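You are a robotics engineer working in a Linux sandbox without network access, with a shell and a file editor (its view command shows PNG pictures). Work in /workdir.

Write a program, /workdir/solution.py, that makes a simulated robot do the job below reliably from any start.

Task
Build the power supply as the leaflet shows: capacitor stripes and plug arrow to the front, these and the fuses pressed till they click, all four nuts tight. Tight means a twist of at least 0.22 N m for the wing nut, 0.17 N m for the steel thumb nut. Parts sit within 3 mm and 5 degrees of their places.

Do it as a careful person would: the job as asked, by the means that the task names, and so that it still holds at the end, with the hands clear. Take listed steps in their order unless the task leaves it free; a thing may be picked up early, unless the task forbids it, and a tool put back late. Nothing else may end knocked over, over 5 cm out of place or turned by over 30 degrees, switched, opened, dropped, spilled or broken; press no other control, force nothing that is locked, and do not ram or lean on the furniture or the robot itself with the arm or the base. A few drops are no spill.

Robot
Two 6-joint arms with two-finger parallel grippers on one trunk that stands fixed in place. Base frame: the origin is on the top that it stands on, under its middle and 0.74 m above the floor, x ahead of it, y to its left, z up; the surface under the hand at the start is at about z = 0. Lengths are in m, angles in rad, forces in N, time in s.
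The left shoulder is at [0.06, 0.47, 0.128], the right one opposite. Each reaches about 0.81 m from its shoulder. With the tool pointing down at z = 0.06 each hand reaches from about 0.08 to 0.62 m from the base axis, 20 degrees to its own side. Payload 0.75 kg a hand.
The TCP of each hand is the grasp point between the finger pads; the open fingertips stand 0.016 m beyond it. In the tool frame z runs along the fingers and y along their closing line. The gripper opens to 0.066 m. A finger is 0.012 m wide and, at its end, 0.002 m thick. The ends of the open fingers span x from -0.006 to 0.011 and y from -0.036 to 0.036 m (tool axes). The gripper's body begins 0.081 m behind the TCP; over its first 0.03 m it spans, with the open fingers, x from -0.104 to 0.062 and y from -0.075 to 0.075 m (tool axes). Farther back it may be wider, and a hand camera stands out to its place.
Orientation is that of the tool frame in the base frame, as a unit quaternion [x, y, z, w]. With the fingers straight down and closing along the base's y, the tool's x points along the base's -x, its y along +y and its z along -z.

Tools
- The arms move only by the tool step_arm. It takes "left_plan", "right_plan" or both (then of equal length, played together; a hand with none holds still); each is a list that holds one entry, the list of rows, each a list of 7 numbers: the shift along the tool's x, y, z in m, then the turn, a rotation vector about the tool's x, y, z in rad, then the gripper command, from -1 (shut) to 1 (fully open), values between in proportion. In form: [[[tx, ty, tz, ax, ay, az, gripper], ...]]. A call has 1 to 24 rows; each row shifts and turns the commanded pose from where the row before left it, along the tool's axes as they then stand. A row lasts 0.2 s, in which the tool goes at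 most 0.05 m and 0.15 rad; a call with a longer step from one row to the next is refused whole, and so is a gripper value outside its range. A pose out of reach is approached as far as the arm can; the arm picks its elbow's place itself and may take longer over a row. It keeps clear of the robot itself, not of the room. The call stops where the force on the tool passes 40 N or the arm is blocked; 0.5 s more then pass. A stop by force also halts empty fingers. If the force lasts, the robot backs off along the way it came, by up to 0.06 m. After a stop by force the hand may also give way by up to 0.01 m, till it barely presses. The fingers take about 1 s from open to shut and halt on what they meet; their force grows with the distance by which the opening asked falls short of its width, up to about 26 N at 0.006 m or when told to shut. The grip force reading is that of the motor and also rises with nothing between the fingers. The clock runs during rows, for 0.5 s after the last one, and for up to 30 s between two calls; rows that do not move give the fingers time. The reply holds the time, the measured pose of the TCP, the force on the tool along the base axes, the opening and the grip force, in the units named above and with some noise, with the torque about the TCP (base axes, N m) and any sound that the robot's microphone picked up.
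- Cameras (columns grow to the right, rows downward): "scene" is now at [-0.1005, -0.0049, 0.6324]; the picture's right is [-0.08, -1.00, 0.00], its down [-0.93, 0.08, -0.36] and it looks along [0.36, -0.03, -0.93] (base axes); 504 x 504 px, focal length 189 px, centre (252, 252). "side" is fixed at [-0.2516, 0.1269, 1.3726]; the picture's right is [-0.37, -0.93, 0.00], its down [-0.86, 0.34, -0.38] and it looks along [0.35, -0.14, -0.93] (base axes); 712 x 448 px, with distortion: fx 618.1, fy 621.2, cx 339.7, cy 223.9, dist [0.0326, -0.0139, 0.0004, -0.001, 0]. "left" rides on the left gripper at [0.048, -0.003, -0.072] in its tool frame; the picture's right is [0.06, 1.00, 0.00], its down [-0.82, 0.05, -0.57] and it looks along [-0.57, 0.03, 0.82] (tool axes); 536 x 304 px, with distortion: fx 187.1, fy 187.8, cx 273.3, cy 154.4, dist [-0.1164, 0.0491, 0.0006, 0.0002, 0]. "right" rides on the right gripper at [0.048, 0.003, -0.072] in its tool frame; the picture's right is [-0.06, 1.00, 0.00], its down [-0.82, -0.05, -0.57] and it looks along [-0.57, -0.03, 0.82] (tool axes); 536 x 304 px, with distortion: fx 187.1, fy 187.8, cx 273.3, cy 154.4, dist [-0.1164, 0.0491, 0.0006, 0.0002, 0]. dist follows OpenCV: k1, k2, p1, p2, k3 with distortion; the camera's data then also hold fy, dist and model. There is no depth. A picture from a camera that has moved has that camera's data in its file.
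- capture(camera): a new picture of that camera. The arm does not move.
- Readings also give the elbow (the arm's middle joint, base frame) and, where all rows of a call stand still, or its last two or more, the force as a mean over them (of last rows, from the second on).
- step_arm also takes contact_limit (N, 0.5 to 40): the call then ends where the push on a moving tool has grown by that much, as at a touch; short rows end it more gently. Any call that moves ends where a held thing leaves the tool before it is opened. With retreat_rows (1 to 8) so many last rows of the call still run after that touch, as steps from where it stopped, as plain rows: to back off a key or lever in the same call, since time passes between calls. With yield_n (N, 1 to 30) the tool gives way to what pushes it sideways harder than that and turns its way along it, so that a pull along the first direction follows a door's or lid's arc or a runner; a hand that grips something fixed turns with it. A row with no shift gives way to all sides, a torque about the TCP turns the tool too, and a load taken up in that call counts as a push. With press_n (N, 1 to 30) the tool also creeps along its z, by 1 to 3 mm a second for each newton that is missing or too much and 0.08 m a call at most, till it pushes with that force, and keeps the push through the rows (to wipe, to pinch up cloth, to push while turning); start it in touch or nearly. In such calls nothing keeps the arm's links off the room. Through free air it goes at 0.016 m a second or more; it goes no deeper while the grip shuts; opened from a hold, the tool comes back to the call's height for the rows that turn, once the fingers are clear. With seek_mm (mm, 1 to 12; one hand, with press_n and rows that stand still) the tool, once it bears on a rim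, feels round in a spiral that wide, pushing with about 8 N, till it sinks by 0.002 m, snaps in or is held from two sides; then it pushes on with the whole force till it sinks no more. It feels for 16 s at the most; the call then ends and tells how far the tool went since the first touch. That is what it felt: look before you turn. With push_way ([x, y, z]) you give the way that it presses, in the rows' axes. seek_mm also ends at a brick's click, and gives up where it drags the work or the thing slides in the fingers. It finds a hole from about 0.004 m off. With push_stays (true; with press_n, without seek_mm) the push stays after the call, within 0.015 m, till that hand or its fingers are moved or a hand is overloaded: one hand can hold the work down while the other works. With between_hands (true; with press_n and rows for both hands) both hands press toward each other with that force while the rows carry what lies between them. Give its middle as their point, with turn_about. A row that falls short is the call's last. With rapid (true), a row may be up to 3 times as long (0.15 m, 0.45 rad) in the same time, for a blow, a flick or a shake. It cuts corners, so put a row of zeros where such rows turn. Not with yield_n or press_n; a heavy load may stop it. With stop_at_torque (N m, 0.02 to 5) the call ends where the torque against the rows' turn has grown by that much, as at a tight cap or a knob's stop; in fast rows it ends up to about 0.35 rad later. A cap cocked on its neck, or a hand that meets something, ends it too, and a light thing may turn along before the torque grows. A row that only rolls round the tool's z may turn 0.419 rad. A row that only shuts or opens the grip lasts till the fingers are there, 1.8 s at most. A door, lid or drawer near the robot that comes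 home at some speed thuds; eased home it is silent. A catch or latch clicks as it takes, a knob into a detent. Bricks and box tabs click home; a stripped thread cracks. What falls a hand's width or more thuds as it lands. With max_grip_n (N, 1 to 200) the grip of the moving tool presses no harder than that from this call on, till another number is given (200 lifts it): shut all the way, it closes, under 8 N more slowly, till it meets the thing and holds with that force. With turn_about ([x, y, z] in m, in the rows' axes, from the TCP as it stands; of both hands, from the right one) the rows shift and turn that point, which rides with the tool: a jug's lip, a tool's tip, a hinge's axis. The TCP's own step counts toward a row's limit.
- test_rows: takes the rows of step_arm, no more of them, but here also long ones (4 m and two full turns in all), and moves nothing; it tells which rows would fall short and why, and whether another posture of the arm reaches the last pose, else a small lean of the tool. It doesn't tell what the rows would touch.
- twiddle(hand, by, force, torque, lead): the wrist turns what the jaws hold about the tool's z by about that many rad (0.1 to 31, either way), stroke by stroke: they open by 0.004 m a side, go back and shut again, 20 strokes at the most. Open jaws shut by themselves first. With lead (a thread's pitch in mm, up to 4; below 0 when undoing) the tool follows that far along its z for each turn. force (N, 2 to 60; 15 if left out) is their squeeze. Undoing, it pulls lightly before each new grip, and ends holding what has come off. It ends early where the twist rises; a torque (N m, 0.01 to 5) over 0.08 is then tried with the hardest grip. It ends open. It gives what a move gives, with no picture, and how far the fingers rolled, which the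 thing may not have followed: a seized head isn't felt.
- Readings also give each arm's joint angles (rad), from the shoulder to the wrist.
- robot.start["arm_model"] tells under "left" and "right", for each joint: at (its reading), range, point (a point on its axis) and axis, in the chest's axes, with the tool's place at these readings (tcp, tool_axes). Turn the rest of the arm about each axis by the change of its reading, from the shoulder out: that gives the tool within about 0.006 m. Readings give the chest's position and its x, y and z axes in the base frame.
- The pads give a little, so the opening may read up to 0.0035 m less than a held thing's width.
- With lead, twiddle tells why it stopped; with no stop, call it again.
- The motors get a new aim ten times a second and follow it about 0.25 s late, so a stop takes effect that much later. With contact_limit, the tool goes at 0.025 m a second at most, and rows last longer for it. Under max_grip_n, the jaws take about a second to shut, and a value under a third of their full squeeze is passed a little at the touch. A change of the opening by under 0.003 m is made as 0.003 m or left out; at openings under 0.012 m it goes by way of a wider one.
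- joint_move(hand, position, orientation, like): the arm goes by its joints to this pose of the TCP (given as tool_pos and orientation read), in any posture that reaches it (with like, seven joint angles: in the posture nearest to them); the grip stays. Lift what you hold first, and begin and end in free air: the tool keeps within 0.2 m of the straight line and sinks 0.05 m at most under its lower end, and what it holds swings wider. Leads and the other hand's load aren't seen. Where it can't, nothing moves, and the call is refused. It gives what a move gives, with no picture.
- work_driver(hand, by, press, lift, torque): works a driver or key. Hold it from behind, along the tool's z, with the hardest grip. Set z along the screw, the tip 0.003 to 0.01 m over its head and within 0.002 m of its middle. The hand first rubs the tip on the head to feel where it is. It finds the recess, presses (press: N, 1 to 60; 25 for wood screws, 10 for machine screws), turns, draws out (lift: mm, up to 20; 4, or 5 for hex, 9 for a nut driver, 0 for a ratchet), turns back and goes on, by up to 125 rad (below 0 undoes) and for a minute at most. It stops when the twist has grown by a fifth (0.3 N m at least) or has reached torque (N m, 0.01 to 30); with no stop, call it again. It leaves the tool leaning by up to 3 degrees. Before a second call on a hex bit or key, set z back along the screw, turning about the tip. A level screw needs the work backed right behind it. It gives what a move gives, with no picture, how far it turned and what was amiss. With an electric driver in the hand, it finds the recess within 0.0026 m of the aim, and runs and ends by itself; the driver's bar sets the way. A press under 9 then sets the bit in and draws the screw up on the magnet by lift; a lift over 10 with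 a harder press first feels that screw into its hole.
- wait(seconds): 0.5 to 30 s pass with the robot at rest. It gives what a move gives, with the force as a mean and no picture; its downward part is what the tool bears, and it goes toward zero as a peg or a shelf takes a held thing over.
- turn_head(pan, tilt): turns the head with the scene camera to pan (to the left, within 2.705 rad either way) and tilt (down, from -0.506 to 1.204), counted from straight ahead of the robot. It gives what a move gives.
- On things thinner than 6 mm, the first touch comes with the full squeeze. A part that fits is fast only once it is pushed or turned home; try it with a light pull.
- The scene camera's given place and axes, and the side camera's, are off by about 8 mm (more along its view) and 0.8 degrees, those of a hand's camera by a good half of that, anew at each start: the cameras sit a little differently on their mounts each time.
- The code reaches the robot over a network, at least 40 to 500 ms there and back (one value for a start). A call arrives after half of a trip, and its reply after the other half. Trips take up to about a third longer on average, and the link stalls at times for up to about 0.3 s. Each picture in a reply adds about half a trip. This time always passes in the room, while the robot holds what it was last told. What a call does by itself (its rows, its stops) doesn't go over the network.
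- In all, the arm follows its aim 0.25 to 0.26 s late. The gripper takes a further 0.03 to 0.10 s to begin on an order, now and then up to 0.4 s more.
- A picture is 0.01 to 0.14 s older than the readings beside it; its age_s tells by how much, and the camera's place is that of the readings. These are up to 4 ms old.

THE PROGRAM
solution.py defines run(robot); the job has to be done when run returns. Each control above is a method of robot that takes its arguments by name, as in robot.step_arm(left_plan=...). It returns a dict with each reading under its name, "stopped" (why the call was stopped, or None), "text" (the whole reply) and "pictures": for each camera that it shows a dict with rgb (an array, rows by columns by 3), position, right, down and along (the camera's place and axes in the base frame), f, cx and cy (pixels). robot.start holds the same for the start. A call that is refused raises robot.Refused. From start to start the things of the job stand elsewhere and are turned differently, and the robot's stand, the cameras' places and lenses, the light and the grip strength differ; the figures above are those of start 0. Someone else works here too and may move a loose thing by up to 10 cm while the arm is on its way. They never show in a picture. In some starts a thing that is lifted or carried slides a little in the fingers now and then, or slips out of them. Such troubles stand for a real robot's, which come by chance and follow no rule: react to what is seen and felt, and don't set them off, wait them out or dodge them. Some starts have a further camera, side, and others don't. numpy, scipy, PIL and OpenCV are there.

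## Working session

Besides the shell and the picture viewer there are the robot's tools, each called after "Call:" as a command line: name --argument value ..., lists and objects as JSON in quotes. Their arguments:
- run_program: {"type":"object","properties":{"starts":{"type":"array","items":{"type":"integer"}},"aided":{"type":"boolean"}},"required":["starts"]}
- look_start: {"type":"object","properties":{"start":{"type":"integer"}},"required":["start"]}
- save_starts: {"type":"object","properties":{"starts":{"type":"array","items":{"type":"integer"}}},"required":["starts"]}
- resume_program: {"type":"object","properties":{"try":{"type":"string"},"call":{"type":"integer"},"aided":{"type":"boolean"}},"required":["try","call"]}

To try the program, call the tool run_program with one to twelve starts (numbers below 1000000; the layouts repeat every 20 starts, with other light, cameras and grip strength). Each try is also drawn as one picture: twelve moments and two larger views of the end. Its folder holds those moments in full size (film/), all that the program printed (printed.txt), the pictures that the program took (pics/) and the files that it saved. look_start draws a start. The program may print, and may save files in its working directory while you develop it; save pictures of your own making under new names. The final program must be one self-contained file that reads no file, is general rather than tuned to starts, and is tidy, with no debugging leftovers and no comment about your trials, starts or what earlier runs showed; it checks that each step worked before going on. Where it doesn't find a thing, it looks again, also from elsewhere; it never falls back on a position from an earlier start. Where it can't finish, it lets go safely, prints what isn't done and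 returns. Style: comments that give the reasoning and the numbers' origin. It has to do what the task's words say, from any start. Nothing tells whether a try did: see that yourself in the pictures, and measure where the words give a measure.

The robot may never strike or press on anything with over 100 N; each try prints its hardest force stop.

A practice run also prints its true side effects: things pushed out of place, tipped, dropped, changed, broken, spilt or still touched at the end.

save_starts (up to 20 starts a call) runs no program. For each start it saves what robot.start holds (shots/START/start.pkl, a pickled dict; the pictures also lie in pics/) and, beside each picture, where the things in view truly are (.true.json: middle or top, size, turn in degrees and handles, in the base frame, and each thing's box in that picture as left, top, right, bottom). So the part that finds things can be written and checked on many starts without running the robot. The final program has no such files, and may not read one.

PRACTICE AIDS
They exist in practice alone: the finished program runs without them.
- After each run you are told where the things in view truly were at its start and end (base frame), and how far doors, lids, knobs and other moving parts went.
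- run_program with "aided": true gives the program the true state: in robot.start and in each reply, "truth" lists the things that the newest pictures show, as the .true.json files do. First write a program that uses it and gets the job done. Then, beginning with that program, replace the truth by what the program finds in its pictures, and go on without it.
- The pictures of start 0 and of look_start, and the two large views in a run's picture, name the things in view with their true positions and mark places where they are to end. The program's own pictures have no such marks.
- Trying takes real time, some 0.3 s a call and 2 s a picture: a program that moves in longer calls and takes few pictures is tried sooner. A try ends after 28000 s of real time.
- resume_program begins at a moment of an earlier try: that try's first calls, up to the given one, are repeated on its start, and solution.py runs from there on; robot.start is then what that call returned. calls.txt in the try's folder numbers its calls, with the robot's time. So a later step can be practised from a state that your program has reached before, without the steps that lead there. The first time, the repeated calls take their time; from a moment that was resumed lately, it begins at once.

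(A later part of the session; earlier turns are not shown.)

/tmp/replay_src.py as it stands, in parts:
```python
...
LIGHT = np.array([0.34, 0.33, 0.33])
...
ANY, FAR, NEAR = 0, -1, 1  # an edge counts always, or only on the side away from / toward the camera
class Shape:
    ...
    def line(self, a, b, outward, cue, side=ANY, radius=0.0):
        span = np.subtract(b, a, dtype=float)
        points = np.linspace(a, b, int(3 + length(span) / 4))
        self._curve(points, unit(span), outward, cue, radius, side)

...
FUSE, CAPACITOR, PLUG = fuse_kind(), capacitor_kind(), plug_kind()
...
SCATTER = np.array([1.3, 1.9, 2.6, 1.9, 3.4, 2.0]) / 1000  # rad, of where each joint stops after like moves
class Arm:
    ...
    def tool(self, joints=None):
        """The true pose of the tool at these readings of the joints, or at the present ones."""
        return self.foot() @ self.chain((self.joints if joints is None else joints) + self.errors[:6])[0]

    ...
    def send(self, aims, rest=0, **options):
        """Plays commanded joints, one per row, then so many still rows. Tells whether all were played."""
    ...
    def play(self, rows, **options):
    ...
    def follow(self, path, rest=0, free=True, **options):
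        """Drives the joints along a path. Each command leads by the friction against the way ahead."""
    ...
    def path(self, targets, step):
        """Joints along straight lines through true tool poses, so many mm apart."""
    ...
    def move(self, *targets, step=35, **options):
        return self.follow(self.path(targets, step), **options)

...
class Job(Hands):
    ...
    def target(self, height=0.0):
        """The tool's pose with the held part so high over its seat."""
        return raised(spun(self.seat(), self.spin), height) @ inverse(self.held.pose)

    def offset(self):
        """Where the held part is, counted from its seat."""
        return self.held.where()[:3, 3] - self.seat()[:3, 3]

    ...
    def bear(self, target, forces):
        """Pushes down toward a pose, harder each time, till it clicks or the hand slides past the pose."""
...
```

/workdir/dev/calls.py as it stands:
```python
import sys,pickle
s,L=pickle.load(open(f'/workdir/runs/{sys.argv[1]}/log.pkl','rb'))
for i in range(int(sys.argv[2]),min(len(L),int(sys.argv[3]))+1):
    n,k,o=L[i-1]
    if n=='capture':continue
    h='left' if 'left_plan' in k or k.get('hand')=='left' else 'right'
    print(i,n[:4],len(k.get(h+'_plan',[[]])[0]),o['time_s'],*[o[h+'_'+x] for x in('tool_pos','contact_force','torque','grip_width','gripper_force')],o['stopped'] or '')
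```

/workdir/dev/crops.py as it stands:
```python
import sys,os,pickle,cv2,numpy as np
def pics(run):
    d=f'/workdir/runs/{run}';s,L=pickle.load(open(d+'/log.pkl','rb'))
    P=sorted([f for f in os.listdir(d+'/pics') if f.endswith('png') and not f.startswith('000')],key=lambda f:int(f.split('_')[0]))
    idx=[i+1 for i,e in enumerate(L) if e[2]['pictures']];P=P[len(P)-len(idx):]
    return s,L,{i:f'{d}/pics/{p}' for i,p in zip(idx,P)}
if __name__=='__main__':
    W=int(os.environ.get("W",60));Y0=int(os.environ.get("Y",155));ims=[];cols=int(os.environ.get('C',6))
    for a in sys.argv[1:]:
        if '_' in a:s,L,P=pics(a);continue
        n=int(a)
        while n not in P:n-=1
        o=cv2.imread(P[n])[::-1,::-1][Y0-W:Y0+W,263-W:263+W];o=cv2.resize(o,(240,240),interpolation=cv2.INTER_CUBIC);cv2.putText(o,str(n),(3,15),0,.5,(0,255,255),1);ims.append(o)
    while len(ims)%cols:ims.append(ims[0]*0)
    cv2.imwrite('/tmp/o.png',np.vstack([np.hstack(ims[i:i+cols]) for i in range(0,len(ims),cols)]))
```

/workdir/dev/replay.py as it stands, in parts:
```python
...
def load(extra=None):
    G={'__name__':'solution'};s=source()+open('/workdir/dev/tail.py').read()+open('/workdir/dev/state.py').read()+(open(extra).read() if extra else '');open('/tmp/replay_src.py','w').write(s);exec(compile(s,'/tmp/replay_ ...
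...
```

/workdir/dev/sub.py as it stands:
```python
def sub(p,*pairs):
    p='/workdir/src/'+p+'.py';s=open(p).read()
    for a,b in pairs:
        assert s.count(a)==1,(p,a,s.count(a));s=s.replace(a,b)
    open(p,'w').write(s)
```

```bash
cd /workdir && cat > dev/fits.py <<'E'
import re,pickle,numpy as np,sys
kind=sys.argv[1]
for run in sys.argv[2:]:
    name=None;row=[]
    for l in list(open(f'runs/{run}/said.txt'))+['===== end']:
        if '=====' in l:
            if name==kind:print(run[9:],' '.join(row)[:330])
            name=l.split('===== ')[1].strip();row=[]
        if name!=kind:continue
        V=[np.array(x.split(),float) for x in re.findall(r'\[([-\d. ]+)\]',l)]
        f=lambda v:'/'.join(f'{x:.1f}' for x in v)
        if 'lifted' in l:row.append('H'+f(V[0][[0,2]]))
        if 'height' in l and float(l.split()[-3])!=0:row.append('h'+l.split()[-3])
        if ' lower ' in l and V[1][2]>3.2:row.append(f(V[0])+f':{V[1][2]:.0f}')
        if ' bear ' in l:row.append(f'b{l.split()[3]}'+'='+f(V[0][1:]))
        if 'snap' in l:row.append('SNAP')
        if ' left ' in l:row.append('LEFT')
E
python3 dev/fits.py fuse $(for s in 6 7 8 9 10 11 12 13 14 15 16; do echo 015_start$s; done)
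python3 - <<'E'
import pickle,numpy as np
s,L=pickle.load(open('/workdir/runs/015_start10/log.pkl','rb'))
for n in (664,666,667,681):print(n,np.round(L[n-1][1]['right_plan'][0],4).tolist()[-3:],{k[6:]:v for k,v in L[n-1][2].items() if k in('right_tool_pos','right_grip_width','right_gripper_force','right_contact_force','right_torque')},L[n-1][2]['time_s'])
E
```

```text
6 h1.0 H2.8/9.0 h-1.0 0.0/0.4/3.1:7 b7=0.6/2.2 SNAP b12=-0.1/-0.5 LEFT
6 h0.5 H1.2/11.0 h-1.5 h0.5 0.6/-0.6/2.7:4 b7=-0.4/1.4 SNAP b12=-0.5/-1.6 LEFT
7 H1.7/10.8 h-0.5 0.1/-1.5/3.8:7 h-0.5 0.3/-0.8/3.6:5 h-0.5 0.2/1.5/2.8:13 h0.5 0.3/1.0/3.1:8 b7=1.0/2.8 b12=-0.8/0.9 LEFT SNAP b16=-0.9/-0.3
7 H1.5/10.8 -0.2/0.4/2.7:8 b7=0.3/2.6 SNAP b12=-0.4/-0.4 h-1.0 LEFT
8 h1.0 H1.8/9.5 h0.5 h-1.0 0.0/-0.2/3.1:4 b7=-0.1/1.6 SNAP b12=-0.5/-0.8 h-2.0 LEFT
8 h0.5 H1.6/9.8 h0.5 0.1/0.4/3.6:5 b7=0.5/2.5 SNAP b12=-0.4/-0.6 LEFT
9 h0.5 H1.8/9.1 h0.5 -0.1/-0.5/3.9:4 b7=-0.1/3.3 SNAP b12=-0.6/0.6 LEFT
9 H1.2/11.0 h1.5 0.5/-0.6/5.4:5 0.4/-0.2/5.0:7 h-1.0 0.0/0.2/4.4:4 b7=0.4/3.0 b12=0.4/2.9 LEFT b16=0.1/2.4 SNAP b23=-0.3/-0.4
10 H0.8/9.9 h1.5 h-1.0 0.2/-1.1/4.0:5 h0.5 0.3/0.2/3.7:6 b7=0.2/2.3 SNAP b12=0.1/-0.2 LEFT
10 h0.5 H2.7/9.8 h-0.5 h-0.5 -0.1/-0.9/3.5:4 h-1.0 -0.2/-0.2/2.3:6 b7=-0.1/1.1 SNAP b12=-0.5/-1.5 LEFT
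11 H1.2/9.9 h-2.5 h0.5 -0.7/-2.4/4.1:7 b7=0.4/0.5 SNAP b12=-0.3/-2.5 h-1.0 LEFT
11 H1.1/10.9 h-0.5 h-0.5 0.1/0.5/3.2:12 b7=0.4/2.2 b12=-0.3/-0.2 LEFT SNAP b16=1.9/1.0 b23=1.8/0.8 b30=1.8/0.8
12 H1.1/10.3 0.0/-0.5/3.5:5 b7=-0.6/1.2 SNAP b12=-0.5/-0.8 LEFT
12 h0.5 H1.0/10.8 h-1.0 0.0/0.6/2.8:5 b7=0.3/2.1 b12=0.2/-0.0 LEFT b16=0.5/3.1 b23=0.4/3.1 b30=0.3/3.1 b22=0.6/2.9 b29=0.5/2.9 b35=0.5/2.9 H1.5/9.3 -0.2/0.2/6.7:6 -0.0/0.7/5.9:8 -0.3/-1.8/7.2:6 -0.1/-0.2/6.4:7 -0.3/0.2/5.7:9 h0.5 0.1/-0.3/6.6:7 h-0.5 -0.0/-0.4/7.2:6 -0.0/-0.6/7.4:5 0.3/-0.3/5.9:6 h-0.5 -0.0/1.0/7.3:5 h-0.5 0.1/-0.1
13 H0.9/10.0 h-0.5 0.0/-0.6/3.6:4 h-0.5 -0.1/0.6/3.2:6 b7=0.5/2.3 SNAP b12=-0.3/-1.0 LEFT
13 H1.3/11.2 -0.1/-0.1/4.2:4 -0.2/0.3/3.3:6 b7=0.1/2.4 SNAP b12=-0.4/-0.5 h-1.0 LEFT
14 H1.6/10.2 0.4/1.2/3.7:6 h0.5 0.1/-0.7/3.8:5 h-0.5 0.5/0.1/3.3:5 b7=0.1/2.9 SNAP b12=-0.3/-0.6 LEFT
14 H2.0/9.7 h-0.5 h1.0 0.1/-0.1/4.6:6 b7=-0.2/4.2 SNAP b12=-0.6/1.5 h1.0 LEFT
15 h2.0 H1.6/7.9 0.0/0.1/5.1:7 h-0.5 0.1/-0.4/4.8:8 b7=-0.4/4.0 SNAP b12=-0.4/1.6 LEFT
15 h0.5 H1.8/10.7 h1.5 -0.0/0.5/5.6:7 h-1.5 0.3/-0.1/4.1:7 b7=-0.1/3.4 SNAP b12=-0.5/0.8 LEFT
16 H1.9/9.9 0.2/-0.2/3.6:4 b7=0.1/2.3 SNAP b12=-0.2/-0.2 LEFT
16 h0.5 H1.8/11.0 h0.5 -0.3/0.3/3.0:8 b7=0.3/2.5 SNAP b12=-0.1/-0.4 LEFT
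664 [[-0.0, 0.0001, 0.0043, -0.0005, 0.0008, -0.0018, -0.3939], [-0.0, 0.0001, 0.0043, -0.0005, 0.0008, -0.0018, -0.3939], [0.0002, -0.0002, 0.0043, -0.0005, 0.0008, -0.0033, -0.3939]] {'tool_pos': [0.1824, -0.2875, 0.0262], 'contact_force': [1.1, -0.6, 2.4], 'torque': [-0.1, 0.01, 0.01], 'grip_width': 0.0202, 'gripper_force': 0.0} 1053.4
666 [[0.0, 0.0, 0.0, 0.0, 0.0, 0.0, -1.0], [0.0029, 0.002, -0.0029, -0.0052, 0.0101, 0.0053, -1.0]] {'tool_pos': [0.1831, -0.2875, 0.0254], 'contact_force': [0.9, -0.2, -2.8], 'torque': [0.16, 0.12, 0.01], 'grip_width': 0.0077, 'gripper_force': 33.5} 1059.5
667 [[0.0, 0.0, 0.0, 0.0, 0.0, 0.0, -1.0], [0.0, 0.0, 0.0, 0.0, 0.0, 0.0, -1.0], [0.0, 0.0, 0.0, 0.0, 0.0, 0.0, -1.0]] {'tool_pos': [0.1831, -0.2876, 0.0254], 'contact_force': [-0.4, -1.8, -0.6], 'torque': [0.04, 0.01, -0.06], 'grip_width': 0.0077, 'gripper_force': 33.6} 1061.4
681 [[0.0, 0.0, 0.0, 0.0, 0.0, 0.0, -1.0], [0.0021, 0.0013, -0.003, -0.0083, 0.0088, -0.0, -1.0]] {'tool_pos': [0.1816, -0.2896, 0.0256], 'contact_force': [0.7, 2.1, -0.4], 'torque': [-0.08, 0.01, 0.02], 'grip_width': 0.005, 'gripper_force': 32.8} 1085.4
```

```bash
cd /workdir && for k in capacitor plug; do python3 dev/fits.py $k $(for s in 6 7 8 9 10 11 12 13 14 15 16; do echo 015_start$s; done) | cut -c1-200; done
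```

```text
6 H0.6/37.6 0.7/0.1/1.3:6 b10=0.2/1.1 SNAP b15=-0.0/0.1 LEFT
6 H1.3/40.0 b10=-0.6/1.2 b15=0.1/1.1 SNAP b20=-0.4/0.0 LEFT
7 H1.8/39.9 h-0.5 b10=-0.2/0.7 b15=-0.6/0.6 SNAP b20=-0.1/-0.5 LEFT
7 H0.4/39.4 0.2/-0.3/0.9:5 b10=0.6/0.7 SNAP b15=0.1/-0.3 LEFT
8 H2.2/39.8 SNAP b10=-0.1/-0.5 LEFT
8 H0.8/39.7 b10=-0.6/0.3 b15=-0.4/0.0 SNAP b20=-0.3/-1.2 LEFT
9 H1.9/39.9 -0.3/-0.2/1.3:5 b10=-0.4/1.1 b15=-0.4/0.9 b20=0.0/-1.0 b25=-0.4/-6.9 h5.0 LEFT b16=-0.6/0.8 SNAP b23=-0.1/-0.1
9 H0.3/40.1 -0.1/0.3/0.9:11 SNAP b10=-0.1/0.0 LEFT
10 H1.3/40.1 b10=-0.4/0.7 b15=-0.4/0.6 b20=-0.4/0.5 SNAP b25=-0.2/-0.5 LEFT
10 H0.3/39.2 SNAP b10=-0.4/-0.6 LEFT
11 H1.7/39.7 b10=-0.2/0.9 SNAP b15=-0.2/-0.2 LEFT
11 H0.5/38.7 b10=-0.0/0.9 SNAP b15=-0.2/-0.3 LEFT
12 H0.1/38.1 b10=-0.4/1.0 b15=-0.0/0.6 SNAP b20=-0.0/-0.3 LEFT
12 H0.5/38.6 -0.1/-0.4/1.4:4 b10=0.1/1.3 b15=-0.1/1.2 SNAP b20=-0.2/0.1 LEFT
13 H1.4/40.3 b10=0.1/0.9 b15=0.1/0.8 SNAP b20=-0.1/-0.5 LEFT
13 h-0.5 H1.2/39.8 0.5/-0.5/0.8:4 SNAP b10=-0.2/-0.4 LEFT
14 H0.5/39.3 -0.3/-0.3/0.7:4 b10=0.1/0.4 b15=0.2/0.3 SNAP b20=-0.2/-0.6 LEFT
14 H1.1/38.8 b10=-0.3/0.9 SNAP b15=-0.5/-0.3 LEFT
15 H-0.2/38.5 h-0.5 h-0.5 b10=-0.1/1.2 SNAP b15=-0.2/0.3 LEFT
15 H0.7/39.0 0.1/-0.4/0.9:4 b10=0.1/0.6 b15=0.1/0.6 SNAP b20=0.1/-0.4 LEFT
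16 H0.6/38.2 b10=-0.5/1.1 b15=0.1/1.0 b20=0.1/0.6 b25=-0.3/-5.6 h5.0 LEFT b16=-0.4/2.0 SNAP b23=-0.8/1.1
16 H1.4/39.0 0.3/0.1/1.4:5 b10=0.1/1.3 b15=0.0/1.1 b20=-0.1/1.0 SNAP b25=-0.1/-2.5 LEFT
6 H1.6/24.7 0.1/-0.3/7.0:4 0.1/-0.2/5.9:6 b10=-0.2/4.4 b15=-0.1/3.1 SNAP b20=-0.3/0.1 LEFT
7 H0.5/23.6 h-0.5 -0.3/0.1/5.9:6 -0.3/0.1/6.0:5 h-0.5 -0.3/0.2/5.3:7 b10=0.4/3.8 b15=0.2/3.6 SNAP b20=0.1/-0.4 LEFT
8 H1.3/24.7 0.2/-0.1/5.6:6 0.2/0.1/5.0:9 b10=0.0/3.8 b15=-0.1/2.5 SNAP b20=-0.1/-0.4 LEFT
9 H0.6/25.0 -0.1/-0.1/5.5:7 -0.1/-0.1/5.3:9 b10=0.3/4.4 b15=-0.1/2.2 SNAP b20=0.1/0.2 LEFT
10 H1.2/25.2 0.2/-0.1/5.0:7 0.3/-0.0/4.5:11 b10=0.0/2.9 b15=0.1/2.0 SNAP b20=-0.0/-0.7 LEFT
11 H0.9/26.4 h-0.5 -0.1/-0.2/6.6:4 0.0/-0.2/5.7:7 b10=-0.2/4.2 b15=-0.0/3.0 SNAP b20=-0.3/-0.2 LEFT
12 H0.2/24.8 h-0.5 0.2/-0.3/6.8:5 0.5/-0.2/5.8:6 b10=0.0/5.1 b15=-0.3/4.6 b20=-0.5/3.5 SNAP b25=-0.2/0.3 LEFT
13 H2.1/25.4 0.3/-0.1/4.5:9 b10=-0.1/3.0 SNAP b15=-0.1/-0.6 LEFT
14 H1.4/24.6 -0.2/-0.0/5.5:6 -0.1/-0.2/4.0:12 b10=-0.2/3.5 b15=-0.0/2.8 SNAP b20=-0.2/-0.8 LEFT
15 H0.8/25.7 h-3.0 0.3/0.1/7.0:4 0.4/0.2/5.8:6 b10=0.1/5.1 b15=0.0/3.6 b20=0.1/3.1 SNAP b25=-0.1/-0.0 LEFT
16 H0.2/24.1 0.6/-0.2/6.5:4 0.7/-0.2/4.8:6 0.7/-0.1/4.8:8 b10=-0.2/2.7 SNAP b15=-0.2/0.7 LEFT
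```

```bash
cd /workdir && python3 - <<'E'
import re
for s in range(6,18):
    out=[];L=list(open(f'runs/015_start{s}/said.txt'))
    for l,nx in zip(L,L[1:]):
        if ' height ' in l and ' left ' not in nx:
            w=l.split();h,sc,s0=map(float,w[-3:])
            if abs(h)>=1.5 and not('nut' in l and 'approach' in nx):out.append(f"{w[0][1:]}:{w[3][:4]} {h} ({sc}/{s0}){'L' if 'lifted' in nx else 'O' if 'over' in nx else ''}")
    print(s,'; '.join(out))
E
tail -22 runs/015_start17/said.txt | head -14 | cut -c1-160; python3 dev/calls.py 015_start17 424 432 | cut -c1-220
```

```text
6 611:fuse -1.5 (0.25/0.13)
7 
8 
9 637:fuse 1.5 (0.29/0.19)O; 680:capa 5.0 (0.35/0.25)
10 272:wing -1.5 (0.24/0.15); 647:fuse 1.5 (0.27/0.18)
11 645:fuse -2.5 (0.23/0.12)O
12 162:clam -1.5 (0.47/0.24)
13 
14 
15 606:fuse 2.0 (0.28/0.19)L; 640:fuse 1.5 (0.23/0.16)O; 645:fuse -1.5 (0.3/0.2); 709:plug -3.0 (0.53/0.25)
16 62:pad -5.0 (0.26/0.17); 439:boar -3.5 (0.54/0.22)O; 641:capa 5.0 (0.52/0.22)
17 
[430 763s] MISHAP the hand was stopped on its way (stopped in row 8 (right hand): the held thing left the tool; the commanded pose is now the measured one)
[431 765s] free hand 0.0
[441 780s] FIND board [ 281.81 -183.28   56.55] False
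[449 796s] FIND board [ 247.22 -209.39  116.  ] False
[457 812s] FIND board [ 238.  -341.8  184. ] False
[466 830s] FIND board [247.22 185.35 116.  ] False
[474 847s] FIND board [238.  316.1 184. ] False
[474 847s] STOPPED Traceback (most recent call last):
  File "solution.py", line 1683, in run
    job.build()
    ~~~~~~~~~^^
  File "solution.py", line 1432, in build
    self.mount(next(t for t in self.world.things if t.kind is self.seats[0].kind and not t.mounted))
    ~~~~~~~~~~^^^^^^^^^^^^^^^^^^^^^^^^^^^^^^^^^^^^^^^^^^^^^^^^^^^^^^^^^^^^^^^^^^^^^^^^^^^^^^^^^^^^^^
425 step 2 755.2 [0.3082, -0.3276, 0.0414] [-0.8, 0.3, 0.0] [0.15, -0.31, 0.03] 0.0473 32.7 
427 step 8 758.2 [0.3082, -0.3278, 0.0658] [0.7, 0.3, -3.0] [0.04, -0.11, -0.01] 0.0473 32.9 
429 step 2 760.4 [0.3074, -0.3283, 0.0819] [0.0, 0.4, -3.9] [0.08, -0.12, 0.0] 0.0473 32.3 
430 step 13 763.2 [0.2876, -0.1838, 0.0823] [-1.6, -0.1, -0.1] [0.06, -0.11, 0.03] 0.0 22.8 stopped in row 8 (right hand): the held thing left the tool; the commanded pose is now the measured one
431 step 6 765.2 [0.2875, -0.1838, 0.0823] [-0.1, -1.1, -1.2] [0.09, -0.11, 0.02] 0.0 22.8 
432 step 4 767.1 [0.2877, -0.1844, 0.1056] [-0.7, 0.4, -3.1] [0.1, -0.08, 0.01] 0.01 0.1 
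```

```bash
cd /workdir && grep -l "left the tool" runs/*/said.txt runs/*/printed.txt runs/*/calls.txt 2>/dev/null; for f in $(grep -l "left the tool" runs/*/said.txt); do echo $f; grep -B6 -m1 "left the tool" $f | cut -c1-150; done; ls runs; ls runs/015_start17/film; head -c 600 runs/015_start17/printed.txt
```

```text
runs/012_start2/said.txt
runs/015_start17/said.txt
runs/015_start17/printed.txt
runs/012_start2/said.txt
[152 213s] released False [0. 0. 0.]
[152 213s] ===== board
[156 219s] down board [0.03 0.51 0.35]
[158 221s] down board [-0.38  0.49  0.2 ]
[160 222s] shut 47.3 [ 1.5  -0.4  27.45] [0.65 0.71 2.93] 29.9
[162 224s] lifted False 47.9 [ 1.5   0.   27.45] [0. 0. 0.]
[163 225s]    >> stopped in row 1 (right hand): the held thing left the tool; the commanded pose is now the measured one
runs/015_start17/said.txt
[422 749s]   approach 0 [  1.    -1.51 -39.16]
[424 753s]   approach 1 [0.93 1.82 0.3 ]
[424 753s]   confirm True 0.52
[426 755s]   taken True 47.3 [-0.01  0.   27.99] [ 0.12 -0.06 27.96]
[428 758s]   height board 0.0 0.55 0.55
[428 758s]   lifted True 47.3 [ 0.06 -0.09 28.05] [ 0.06 -0.24 -0.1 ]
[430 763s]    >> stopped in row 8 (right hand): the held thing left the tool; the commanded pose is now the measured one
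002_start1
003_start0
004_start0
005_start0
005_start1
005_start2
005_start3
006_start1
006_start3
006_start4
007_start0
007_start1
007_start2
007_start3
008_start0
008_start1
008_start2
008_start3
009_start0
010_start0
011_start2
012_start2
012_start3
013_start2
013_start3
013_start5
014_start5
015_start10
015_start11
015_start12
015_start13
015_start14
015_start15
015_start16
015_start17
015_start6
015_start7
015_start8
015_start9
00_0s.png
01_30s.png
02_71s.png
03_126s.png
04_159s.png
05_221s.png
06_273s.png
07_380s.png
08_472s.png
09_586s.png
10_806s.png
11_854s.png
Trying again: the hand was stopped on its way (stopped in row 8 (right hand): the held thing left the tool; the commanded pose is now the measured one)
Stopped: the board was not found. Not done: board, thumb nut, thumb nut, fuse, fuse, capacitor, capacitor, plug.
end 476 853.9 72
```

```bash
cd /workdir && python3 - <<'E'
import sys;sys.path.insert(0,'dev')
from crops import *
s,L,P=pics('015_start17')
N=[n for n in P if 427<n<446];print(N)
ims=[cv2.imread(P[n])[::-1,::-1] for n in N[:6]]
cv2.imwrite('/tmp/o.png',np.vstack([np.hstack(ims[:3]),np.hstack(ims[3:6])]))
for n in (N[0],N[2]):
  for t in L[n-1][2]['truth']:
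    if 'board' in t['name'] or 'capac' in t['name']:print(n,t)
E
```

```text
[428, 435, 437, 439, 441, 443, 445]
428 {'name': 'regulator board', 'centre': [0.306, -0.328, 0.056], 'size': [0.122, 0.122, 0.032], 'yaw': -90.0, 'tilt': 0, 'foot_top_z': [0.039, 0.072]}
428 {'name': 'blue capacitor', 'centre': [0.337, -0.173, 0.025], 'size': [0.025, 0.025, 0.04], 'yaw': -55.0, 'tilt': 0, 'foot_top_z': [0.005, 0.045]}
437 {'name': 'regulator board', 'centre': [0.284, -0.25, 0.045], 'size': [0.122, 0.122, 0.032], 'yaw': -96.0, 'tilt': 25, 'foot_top_z': [0.005, 0.085]}
437 {'name': 'blue capacitor', 'centre': [0.337, -0.173, 0.025], 'size': [0.025, 0.025, 0.04], 'yaw': -55.0, 'tilt': 0, 'foot_top_z': [0.005, 0.045]}
```

View /tmp/o.png

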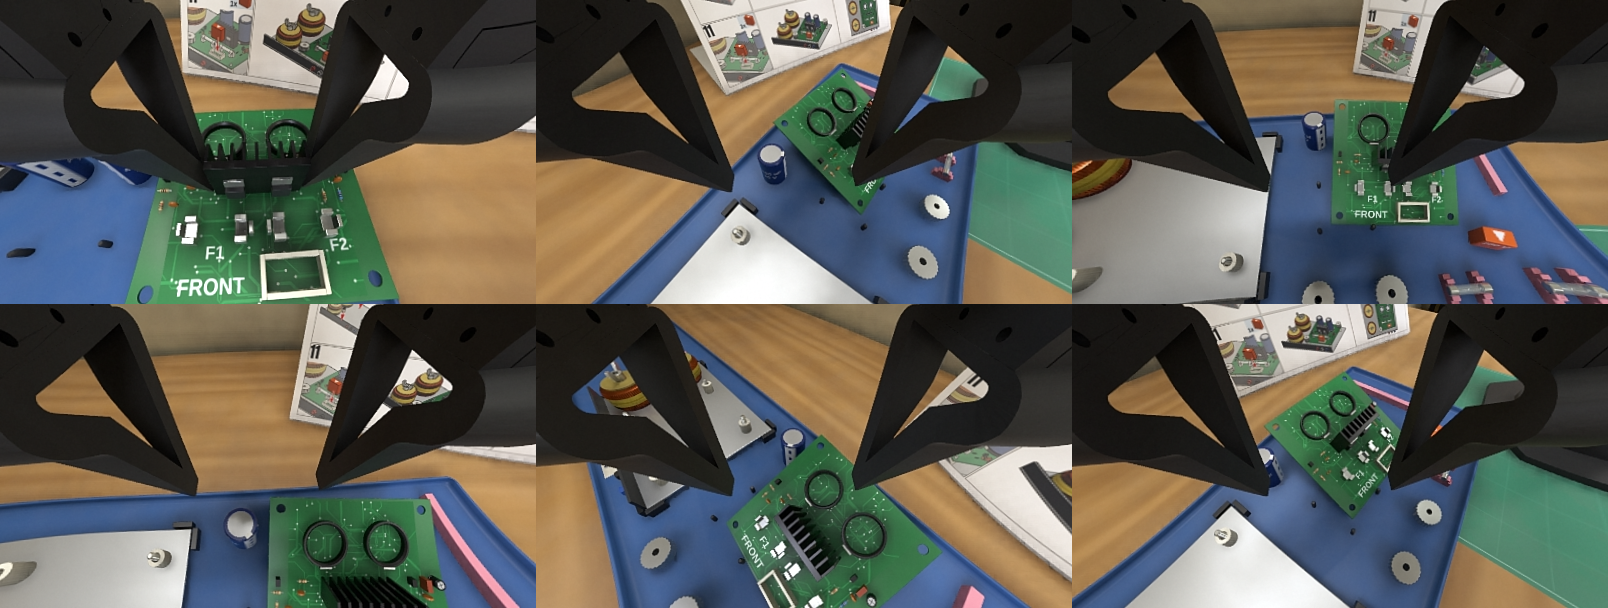

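```bash
cd /workdir && for r in 007_start0 007_start1 007_start2 007_start3 008_start0 008_start1 008_start2 008_start3 009_start0 010_start0 011_start2 012_start2 012_start3 013_start2 013_start3 013_start5 014_start5; do echo "$r: $(grep -c ===== runs/$r/said.txt 2>/dev/null) $(grep ===== runs/$r/said.txt 2>/dev/null | sed 's/.*===== //' | cut -c1-3 | tr '\n' ' ') | $(tail -2 runs/$r/printed.txt | tr '\n' ' ' | cut -c1-120)"; done; python3 - <<'E'
import pickle,glob
for f in sorted(glob.glob('runs/0*/log.pkl')):
    if f<'runs/007':continue
    s,L=pickle.load(open(f,'rb'))
    for h in('left','right'):
        prev=None
        for i,(n,k,o) in enumerate(L):
            if n=='step_arm' and h+'_plan' in k:
                g=k[h+'_plan'][0][-1][6];w=o[h+'_grip_width'];F=o[h+'_gripper_force']
                if prev and prev[0]==-1 and all(r[6]==-1 for r in k[h+'_plan'][0]) and prev[1]>.003 and (F<.6*prev[2] or w<prev[1]-.003):print(f[5:-8],i+1,h,prev[1:],w,F,o[h+'_tool_pos'],o['time_s'])
                prev=(g,w,F)
E
```

```text
007_start0:   |  end 41 66.2 33.63678802 
007_start1:   |  end 41 78.2 33.808021012 
007_start2:   |  end 41 65.5 33.25317371 
007_start3:   |  end 41 78.0 34.012974367 
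008_start0: 0  |  end 237 313.0 47 
008_start1: 0  |  end 119 215.8 38 
008_start2: 0  |  end 185 249.6 43 
008_start3: 0  |  end 235 377.0 45 
009_start0: 0  | end 313 288.0 2 
010_start0: 0  | end 141 163.6 1 
011_start2: 0  | end 301 324.6 2 
012_start2: 5 spa spa spa spa boa  |  end 165 228.5 39 
012_start3: 7 spa spa spa spa boa thu thu  |  end 238 537.1 43 
013_start2: 6 pad pad tra tra cla cla  |  end 241 296.1 35 
013_start3: 20 pad pad tra tra cla cla win win spa spa spa spa boa thu thu fus fus cap cap plu  | end 1010 1510.7 66 
013_start5: 20 pad pad tra tra cla cla win win spa spa spa spa boa thu thu fus fus cap cap plu  | end 902 1292.3 63 
014_start5: 0  | end 159 1050.5 7 
012_start2 161 right (0.0473, 29.9) 0.0479 0.1 [0.3075, -0.3318, 0.0678] 224.5
012_start2 163 right (0.0479, 0.1) 0.0 22.5 [0.3075, -0.3319, 0.0696] 225.3
013_start3 355 left (0.0304, 32.8) 0.0125 33.2 [0.2255, 0.0572, 0.0697] 547.9
013_start3 455 left (0.0314, 33.4) 0.0043 32.9 [0.3136, 0.0673, 0.0714] 702.5
013_start5 306 left (0.0314, 32.1) 0.0126 32.1 [0.2231, 0.0531, 0.0734] 462.3
013_start5 675 right (0.0215, 32.5) 0.0178 32.2 [0.3301, -0.1278, 0.0563] 994.4
015_start17 430 right (0.0473, 32.3) 0.0 22.8 [0.2876, -0.1838, 0.0823] 763.2
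```

```bash
cd /workdir && tail -30 runs/013_start2/said.txt | cut -c1-170; python3 dev/calls.py 013_start2 222 241 | cut -c1-200; grep -n "lifted\|shut" runs/013_start5/said.txt | tail -12 | cut -c1-120
```

```text
[213 268s] lower 3 [ 0.95 -0.38  2.58] [ 0.8 -1.   7.9]
[215 270s] hold True 44.9 [ 1.15  0.02 11.61] [ 0.06 -0.   -0.  ]
[216 271s] lower 5.43 [ 1.04 -0.02  0.39] [ 0.4 -0.3  2.5]
[217 272s] lower 3 [ 1.01 -0.33  2.73] [-0.6  0.4  9.4]
[219 273s] hold True 44.9 [ 1.12  0.03 11.45] [ 0.1  -0.04 -0.  ]
[220 275s] lower 5.58 [0.94 0.01 0.3 ] [ 2.  -2.7  1.1]
[221 276s] lower 3 [ 0.9  -0.11  2.86] [-0.3  0.6  6.8]
[223 277s] hold True 44.9 [ 1.12  0.03 11.46] [-0.01 -0.06  0.  ]
[224 279s] lower 6.13 [ 0.87  0.03 -0.16] [ 1.  -0.5  1.4]
[225 280s] lower 3 [0.87 0.02 2.85] [ 0.7  0.  10.1]
[227 281s] hold True 44.9 [ 1.1   0.03 11.42] [ 0.1  -0.01 -0.  ]
[228 283s] lower 5.51 [0.35 0.04 0.68] [0.  0.1 3.4]
[229 284s] lower 3 [ 0.55 -0.37  3.19] [ 0.1 -0.6  8.6]
[232 286s] released False [0. 0. 0.]
[232 286s] ===== clamp disc
[234 290s] FAILED the clamp disc is not where it was
Traceback (most recent call last):
  File "solution.py", line 1203, in run
    try: globals().get('experiment', _run)(r)
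         ~~~~~~~~~~~~~~~~~~~~~~~~~~~~~~~~~^^^
  File "solution.py", line 1268, in experiment
    for t,xy in zip(of(kind),BOLTS):thread(left,t,pose((*xy,z)),BOLT_TOP,gap)
                                    ~~~~~~^^^^^^^^^^^^^^^^^^^^^^^^^^^^^^^^^^^
  File "solution.py", line 1228, in thread
    target=start(arm,t,C,place,top-place[2,3])
  File "solution.py", line 1217, in start
    p=t.pose[:3,3]
      ~~~~~~^^^^^^
TypeError: 'NoneType' object is not subscriptable

222 step 4 277.3 [0.2292, 0.0558, 0.0672] [1.0, -1.2, -3.3] [-0.14, -0.05, 0.01] 0.0449 30.2 
224 step 4 278.8 [0.2292, 0.0556, 0.063] [1.0, -0.5, 1.4] [0.12, 0.06, 0.0] 0.0449 30.3 
225 step 2 279.7 [0.2292, 0.0556, 0.0629] [0.7, 0.0, 10.1] [0.4, 0.07, -0.03] 0.0449 30.1 
226 step 4 281.1 [0.2294, 0.0557, 0.0666] [0.4, -1.4, -2.3] [-0.14, -0.04, -0.01] 0.0449 29.9 
228 step 4 282.6 [0.2287, 0.0556, 0.0632] [0.0, 0.1, 3.4] [0.18, 0.0, 0.01] 0.0449 29.1 
229 step 2 283.5 [0.2289, 0.0552, 0.0632] [0.1, -0.6, 8.6] [0.33, 0.01, 0.03] 0.0449 29.7 
230 step 2 284.7 [0.229, 0.0524, 0.0634] [1.7, -4.4, 11.5] [0.38, 0.09, 0.04] 0.0527 0.1 
231 step 6 286.4 [0.2292, 0.0524, 0.0937] [0.0, -1.0, -3.8] [-0.14, -0.02, 0.01] 0.053 0.0 
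233 step 15 290.4 [0.2101, 0.3212, 0.0536] [0.3, 0.0, 1.9] [0.09, 0.08, 0.0] 0.0598 0.0 
235 step 3 291.7 [0.2099, 0.3208, 0.1013] [0.5, 0.7, -2.8] [-0.07, -0.06, -0.02] 0.066 0.0 
236 step 5 293.2 [0.1655, 0.3233, 0.1304] [1.2, 0.1, -3.1] [-0.13, -0.03, -0.01] 0.066 0.0 
238 step 5 294.8 [0.2154, 0.321, 0.1296] [-2.4, 1.3, -1.4] [0.13, 0.06, 0.02] 0.066 0.2 
240 step 3 296.1 [0.265, 0.3189, 0.1286] [-2.2, 1.2, -0.1] [0.08, 0.07, 0.0] 0.066 0.1 
353:[605 879s] shut 22.9 [-1.06  0.98 18.84] [ 0.08 -0.33  1.73] 32.8
355:[608 882s] lifted True 22.9 [-0.95 -0.16 18.81] [-0.01 -0.04 -0.  ]
400:[695 1023s] shut 5.2 [ 1.2  -0.19 12.94] [1.59 0.21 1.14] 32.2
402:[698 1026s] lifted True 5.2 [ 1.46  0.45 12.93] [-0.01 -0.07  2.24]
425:[740 1084s] shut 5.2 [ 1.64 -0.84 12.44] [1.98 0.59 2.68] 31.8
427:[743 1086s] lifted True 5.2 [ 2.2   0.43 12.52] [-0.01 -0.07  1.39]
449:[784 1144s] shut 23.7 [ 0.52 -0.65 38.5 ] [0.91 0.46 2.65] 32.2
451:[787 1146s] lifted True 23.7 [ 0.52 -0.16 38.57] [ 0.08  0.1  -0.09]
473:[825 1194s] shut 23.7 [ 1.41 -0.62 38.77] [0.   0.36 2.22] 32.6
475:[828 1197s] lifted True 23.7 [ 1.23 -0.17 38.82] [ 0.1   0.15 -0.02]
497:[866 1246s] shut 22.9 [ 1.44  0.06 25.54] [0.   0.37 2.1 ] 31.7
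499:[869 1248s] lifted True 22.9 [ 1.37 -0.06 25.63] [ 0.02 -0.04 -0.15]
```

```bash
cd /workdir && grep -n "lifted False\|shut" runs/013_start3/said.txt runs/013_start5/said.txt runs/012_start3/said.txt runs/013_start2/said.txt| grep -B1 "lifted False" | cut -c1-150; awk '/===== thumb/{c++} c==2' runs/013_start5/said.txt | head -12 | cut -c1-140
```

```text
runs/013_start5/said.txt:73:[144 230s] shut 57.7 [ 1.41 -0.31 22.63] [-0.39  1.02  8.41] 32.1
runs/013_start5/said.txt:75:[147 233s] lifted False 57.3 [ 1.26 -0.03 22.77] [ 0.04 -0.12  0.  ]
[596 865s] ===== thumb nut
[601 875s] down thumb nut [-0.58 -0.03 -0.39]
[603 877s] down thumb nut [ 0.91 -1.14  0.1 ]
[605 879s] shut 22.9 [-1.06  0.98 18.84] [ 0.08 -0.33  1.73] 32.8
[606 879s] taken True [-0.95 -0.15 18.83]
[608 882s] lifted True 22.9 [-0.95 -0.16 18.81] [-0.01 -0.04 -0.  ]
[612 892s] hold True 22.9 [-0.96 -0.17 18.75] [ 0.06 -0.01  0.  ]
[613 894s] over thumb nut [-0.37  0.94  0.66] [ 0.1 -0.1  2.2]
[614 894s] hold True 22.9 [-0.96 -0.17 18.72] [-0.01 -0.01 -0.  ]
[615 896s] over thumb nut [-0.92  0.51 -0.19] [0.9 0.6 2.5]
[616 896s] hold True 22.9 [-0.96 -0.17 18.69] [0.01 0.01 0.  ]
[617 898s] nut 8.2 [-1.14 -0.14  7.16] [-2.4 -4.3  1. ] [-0.01  0.06  0.  ]
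```

```bash
cd /tmp && python3 - <<'E'
import pickle,numpy as np
np.set_printoptions(precision=1,suppress=True,linewidth=200)
D=pickle.load(open('/tmp/D.pkl','rb'))
for seq in D:
    F=np.array([e['force'][2]-min(e['push'],0) for e in seq if e['what'] in('approach','bring') and 'regrip' not in e['names']])
    U=np.array([e['force'][2]-min(e['push'],0) for e in seq if e['what'] in('pick','let_go','rise')])
    print(seq[0]['s'],seq[0]['hand'][0],len(F),np.percentile(F,[0,25,50,75,100]),'up',np.percentile(U,[0,50,100]))
E
```

```text
6 l 16 [0.6 1.2 1.6 1.9 3. ] up [-4.3 -2.8 -1.6]
6 r 25 [0.3 1.3 1.7 2.1 2.7] up [-3.9 -2.8 -1.7]
7 l 16 [0.5 1.3 1.7 2.1 2.6] up [-4.1 -3.  -1.8]
7 r 26 [0.8 1.2 1.8 2.3 4.7] up [-3.8 -2.8 -1.8]
8 l 16 [0.  1.6 1.8 2.1 3.1] up [-3.8 -2.8 -1.7]
8 r 24 [0.2 1.2 1.6 1.9 2.9] up [-4.3 -2.8 -1.6]
9 l 17 [0.8 1.4 1.8 2.1 3. ] up [-4.  -2.8 -1.8]
9 r 25 [-0.1  1.   1.7  2.   2.8] up [-4.2 -2.9 -1.8]
10 l 16 [0.8 1.8 1.9 2.3 3.2] up [-4.4 -3.1 -2.2]
10 r 27 [0.1 1.3 1.8 2.2 2.8] up [-4.2 -2.7 -1.4]
11 l 18 [0.9 1.7 2.1 2.3 2.6] up [-3.6 -2.6 -1.6]
11 r 24 [0.1 1.3 1.6 2.1 3. ] up [-4.2 -2.9 -1.2]
12 l 16 [0.5 1.2 1.6 2.3 3.3] up [-4.  -3.1 -0.9]
12 r 29 [ 0.3  1.4  1.8  2.6 14.2] up [-4.  -2.9 -2. ]
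13 l 17 [1.1 1.4 1.7 2.2 2.6] up [-4.5 -3.2 -2.1]
13 r 27 [0.8 1.4 2.1 2.6 3. ] up [-4.1 -3.  -1.6]
14 l 17 [0.5 1.2 1.7 1.9 2.1] up [-3.9 -2.8 -1.7]
14 r 26 [ 0.3  1.3  1.9  2.2 19.3] up [-4.1 -2.8 -1.8]
15 l 16 [0.1 1.2 1.8 2.  3.2] up [-3.2 -2.6 -1.9]
15 r 25 [0.4 1.5 1.9 2.4 3.2] up [-4.5 -3.1 -2. ]
16 l 17 [0.2 1.1 1.7 2.  2.5] up [-4.  -2.8 -2. ]
16 r 27 [ 0.7  1.4  1.8  2.  21.9] up [-3.7 -2.6 -1.4]
17 l 16 [0.7 1.5 1.6 1.8 2.4] up [-3.8 -2.7 -1.8]
17 r 10 [1.3 1.6 1.9 2.6 5.8] up [-3.9 -2.8 -1.9]
```

```bash
cd /workdir && python3 - <<'E'
import sys;sys.path.insert(0,'dev')
from sub import sub
sub('e_arm',
("    def follow(self, path, rest=0, free=True, **options):","    def follow(self, path, rest=0):"),
("""        done = self.send(aims, rest, **options)
        if done and free:
""","""        done = self.send(aims, rest)
        if done and self.push <= 0 and not self.touches():
"""),
("    def send(self, aims, rest=0, **options):","    def send(self, aims, rest=0):"),
("        return self.play(rows + [[0, 0, 0, 0, 0, 0, self.grip]] * rest, **options)","        return self.play(rows + [[0, 0, 0, 0, 0, 0, self.grip]] * rest)"),
("""    def move(self, *targets, step=35, **options):
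        return self.follow(self.path(targets, step), **options)""","""    def move(self, *targets, step=35, rest=0):
        return self.follow(self.path(targets, step), rest)"""),
("(0.0002 + 0.001 * min(","(0.0006 + 0.002 * min("),
("        slid = ((self.joints - path[0]) * self.sense > 0.004) & (abs(self.sense) == 1)","        driven = (([self.joints, path[-1]] - path[0]) * self.sense > 0.004).any(0) & (abs(self.sense) == 1)"),
("(SCATTER + ~slid * friction)","(SCATTER + ~driven * friction)"),
("""    def wound(self):""",'''    def touches(self):
        """Whether the tool bears on something. On the way down through free air, friction reads as 1 to 3 N."""
        return self.force[2] - min(self.push, 0) > 3.5

    def wound(self):'''))
sub('h_hands',
("""step=stride / 2.4, free=False)
        return start - self.arm.tool()[2, 3] > 0.4 * (height - goal)""","""step=stride / 2.4)
        return start - self.arm.tool()[2, 3] > 0.4 * (height - goal) or not self.arm.touches()"""))
sub('i_job',
("""            while (height := self.offset()[2]) > end + 1:
""","""            for _ in range(20):
                height = self.offset()[2]
"""),
("                if not sank:\n","                if not sank or self.offset()[2] < end + 1:\n"),
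("step=2.5, free=False)","step=2.5)"),
("free=False, rest=2)","rest=2)"),
("arm.move(self.target(self.offset()[2] - 2), free=False)","arm.move(self.target(self.offset()[2] - 2))"),
("""        arm, clicks = self.arm, self.arm.clicks
        for force in forces:
            arm.push = force
""","""        arm = self.arm
        for force in forces:
            if arm.clicked or arm.tool()[2, 3] < target[2, 3] - 2:
                break
            arm.push = force
"""),
("""            if arm.clicks > clicks or arm.tool()[2, 3] < target[2, 3] - 2:
                break
""",""),
("        clicks = arm.clicks\n","        arm.clicked = False\n"),
("""            if arm.clicks == clicks:
                self.bear(""","            self.bear("),
("            if arm.clicks > clicks or kind is FUSE:","            if arm.clicked or kind is FUSE:"),
("""proud * (arm.clicks == clicks))
        if arm.clicks == clicks:""","""0 if arm.clicked else proud)
        if not arm.clicked:"""),
("                if arm.clicks > clicks:","                if arm.clicked:"))
sub('e_arm',("        self.clicks = 0  # heard so far","        self.clicked = False  # set by a click that is heard"),("self.clicks += any(","self.clicked |= any("))
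sub('c_kinds',("""        kind.line((sign * 15.9, -1.2, 2.8), (sign * 15.9, 1.2, 2.8), sign * X, LIGHT)
""","""        for end, side in ((15.9, FAR), (16.5, NEAR)):  # the near end shows its face, and so looks longer
            kind.line((sign * end, -1.2, 2.8), (sign * end, 1.2, 2.8), sign * X, LIGHT, side)
"""))
E
grep -n "clicks\|free=" src/*.py dev/state.py dev/mock.py; cat dev/state.py; cat dev/mock.py
```

```text
src/i_job.py:164:        """Pushes down toward a pose, harder each time, till it clicks or the hand slides past the pose."""
src/i_job.py:175:        """Pushes a part home in the fingers and, if it slides in these before it clicks, with their tips."""
def snapshot(b):
    import copy
    arms = [{k: v for k, v in a.__dict__.items() if k not in ('robot', 'reply', 'view')} for a in b.arms]
    things = [{**t.__dict__, 'kind': t.kind.name, 'holder': t.holder and t.holder.hand} for t in b.world.things]
    return copy.deepcopy(dict(arms=arms, things=things, cov=b.world.cov, tray=b.tray, parking=[b.parking[a] for a in b.arms]))
def restore(b, d):
    kinds = {k.name: k for k in LOOSE_KINDS + [CHASSIS]}; hands = {a.hand: a for a in b.arms}
    for a, e in zip(b.arms, d['arms']): a.__dict__.update(e); a.read(b.robot.start)
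    b.world.things = []
    for e in d['things']:
        t = Thing(None, None); t.__dict__.update({**e, 'kind': kinds[e['kind']], 'holder': hands.get(e['holder'])}); b.world.things.append(t)
    b.chassis = b.world.things[0]; b.world.cov = d['cov']; b.tray = d['tray']; b.parking = dict(zip(b.arms, d['parking']))
"""mock.py SEED [trouble rate]: the job's logic on a crude stand-in for the robot (catches Python errors only)"""
import sys;sys.path.insert(0,'/workdir/dev')
from surv import *
rng=np.random.default_rng(int(sys.argv[1]));RATE=float(sys.argv[2])
START=pickle.load(open('/workdir/runs/013_start3/log.pkl','rb'))[0]
ERROR_SPREAD*=1e-3
class T:
    def __init__(s,k,q):s.kind=k;s.pose=pose(q[:3],turn(Z*np.radians(q[3] if len(q)>3 else 0)));s.turned=0;s.clicked=False
TH=[T(CHASSIS,(266,-15,14))]+[T(k,q) for k in LOOSE_KINDS for q in TRUE[k.name]]
def rest(t,p):
    for s in leaflet():
        f=(TH[0] if s.base is CHASSIS else TH[1]).pose@s.place
        if s.kind is t.kind and length(f[:2,3]-p[:2])<8:
            if length(f[:2,3]-p[:2])>2 and t.pose[2,3]>f[2,3]+s.entry-.5:return f[2,3]+s.entry
            return f[2,3]+(5.5*max(1-t.turned/38,0) if t.kind in TIGHT else PUSH_FITS[t.kind][0]*(not t.clicked) if t.kind in PUSH_FITS else 0)
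    return FLOOR+t.kind.rests[0 if any(length(p[:2]-q[:2])<4 for q in TRUE[t.kind.name]) else -1]
class Fake:
    start=START
    class Refused(Exception):pass
    def __init__(s):
        s.A={h:Arm(s,h) for h in('left','right')};s.o=dict(START);s.o['pictures']={};s.t=0
        for h,a in s.A.items():a.cmd=a.chain(a.aim)[0];a.cam=inverse(a.told)@View(START['pictures'][h]).told;a.held=None
    def step_arm(s,stop_at_torque=None,**k):
        (h,(rows,)),=k.items();h=h[:-5];a=s.A[h];o=dict(s.o);o['stopped']=None;tq=0.04;assert 0<len(rows)<=24
        for r in rows:
            r=np.array(r);roll=not r[:5].any();assert length(r[:3])<=.05 and length(r[3:6])<=(.419 if roll else .15) and abs(r[6])<=1
            s.t+=.2;a.cmd=nudged(a.cmd,np.r_[r[:3]*1000,r[3:6]]);q=a.solve(a.cmd,a.joints);sag,fr=a.lag(q);a.joints=np.clip(a.joints,q-sag-fr,q-sag+fr);assert abs(a.joints[5])<3.05
            F=a.tool();want=(r[6]+1)*33;near=[t for t in TH[1:] if length(t.pose[:2,3]-F[:2,3])<6 and F[2,3]-TIP<t.pose[2,3]+t.kind.top];near.sort(key=lambda t:-t.pose[2,3]);t=a.held;over=0
            if t and want>a.opening:t.pose[2,3]=rest(t,t.pose[:3,3]);a.held=None
            elif t:
                P=F@a.rel;over=rest(t,P[:3,3])-P[2,3];on=t.kind in TIGHT and abs(P[1,3])<130 and (over>-.1 or t.turned)
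                if on and roll:
                    t.turned=max(t.turned+r[5],0);tq+=max(t.turned-38,0)*.6
                    if stop_at_torque and tq>.16:o['stopped']='torque';a.cmd=F;break
                if t.turned:t.pose[2,3]=rest(t,t.pose[:3,3])
                else:t.pose=raised(P,max(over,0))
                if over<-8 and abs(P[1,3]+15)>150 and rng.random()<RATE/10:
                    if rng.random()<.5:a.opening-=2.5
                    else:t.pose[2,3]=rest(t,P[:3,3]);a.held=None;a.opening=0;o['stopped']='left';a.cmd=F;break
            elif near and want<near[0].kind.width<a.opening:a.held=near[0];a.rel=inverse(F)@near[0].pose;a.rel[1,3]=0;a.opening=near[0].kind.width-1.2
            elif near and a.opening<1:t=near[0];over=t.pose[2,3]+t.kind.top+TIP-F[2,3]
            if not a.held:a.opening=want
            if over>0:
                J=a.jacobian(a.joints,F[:3,3])[2];a.joints=a.joints+J/STIFFNESS*over/(J@(J/STIFFNESS))
                if a.held and not t.turned:t.pose=a.tool()@a.rel
                if t.kind in PUSH_FITS and over>6 and not t.clicked and rng.random()<.25-RATE*.6:t.clicked=True;o['heard']='snap'
        F=a.tool();s.t+=.9
        u={'time_s':s.t,h+'_tool_pos':F[:3,3]/1000,h+'_orientation':Rotation.from_matrix(F[:3,:3]).as_quat(),h+'_joint angles':np.insert(a.joints,2,0),h+'_grip_width':a.opening/1000,h+'_torque':[0,0,tq+rng.normal()*.02]};s.o.update(u);o.update(u);o['text']='time_s';return o
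    def capture(s,camera):
        a=s.A[camera];F=a.tool()@a.cam;s.t+=.6
        return dict(text='',pictures={camera:{**START['pictures'][camera],'position':F[:3,3]/1000,'right':F[:3,0],'down':F[:3,1],'along':F[:3,2]}})
def nearest(kind,f):return min((t for t in TH if t.kind is kind),key=lambda t:length(t.pose[:3,3]-f[:3,3]))
def sight(w,view,kind,f,prior,solids):
    if length(w.camera(view)[:3,3]-f[:3,3])>200+2.5*kind.radius:return None
    t=nearest(kind,f)
    if kind.radius<30 and 25<length(view.arm.tool()[:3,3]-t.pose[:3,3])<75 and abs(f[1,3]+15)>150 and t.pose[2,3]<17 and rng.random()<RATE/5:t.pose[:2,3]+=(14,14);t.pose[2,3]=rest(t,t.pose[:3,3])
    d=carry(inverse(f),t.pose[:3,3]);I=np.diag([4,4,4,1,1,1e4*(kind is CHASSIS)])
    return Sight(np.linalg.solve(I+np.linalg.inv(prior),I@np.r_[d,0,0,wrapped(heading(t.pose)-heading(f))]),I,40*(length(d)<8+kind.radius/5),40)
World.sight=sight
World.matches=lambda w,v,t,F:np.array([.5*np.exp(-length(nearest(t.kind,f).pose[:3,3]-f[:3,3])**2/4) for f in F])
World.candidates=lambda w,views,kind,area,h,n:[(1,t.pose.copy()) for t in TH if t.kind is kind and abs(t.pose[2,3]-h)<2 and (t.pose[:2,3]>area.min(0)-2).all() and (t.pose[:2,3]<area.max(0)+2).all()]
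G['run'](Fake());open('/tmp/said.txt','w').write('\n'.join(SAID))
if 'Traceback' in ''.join(SAID):print([s for s in SAID if 'Traceback' in s][0][-1200:])
```

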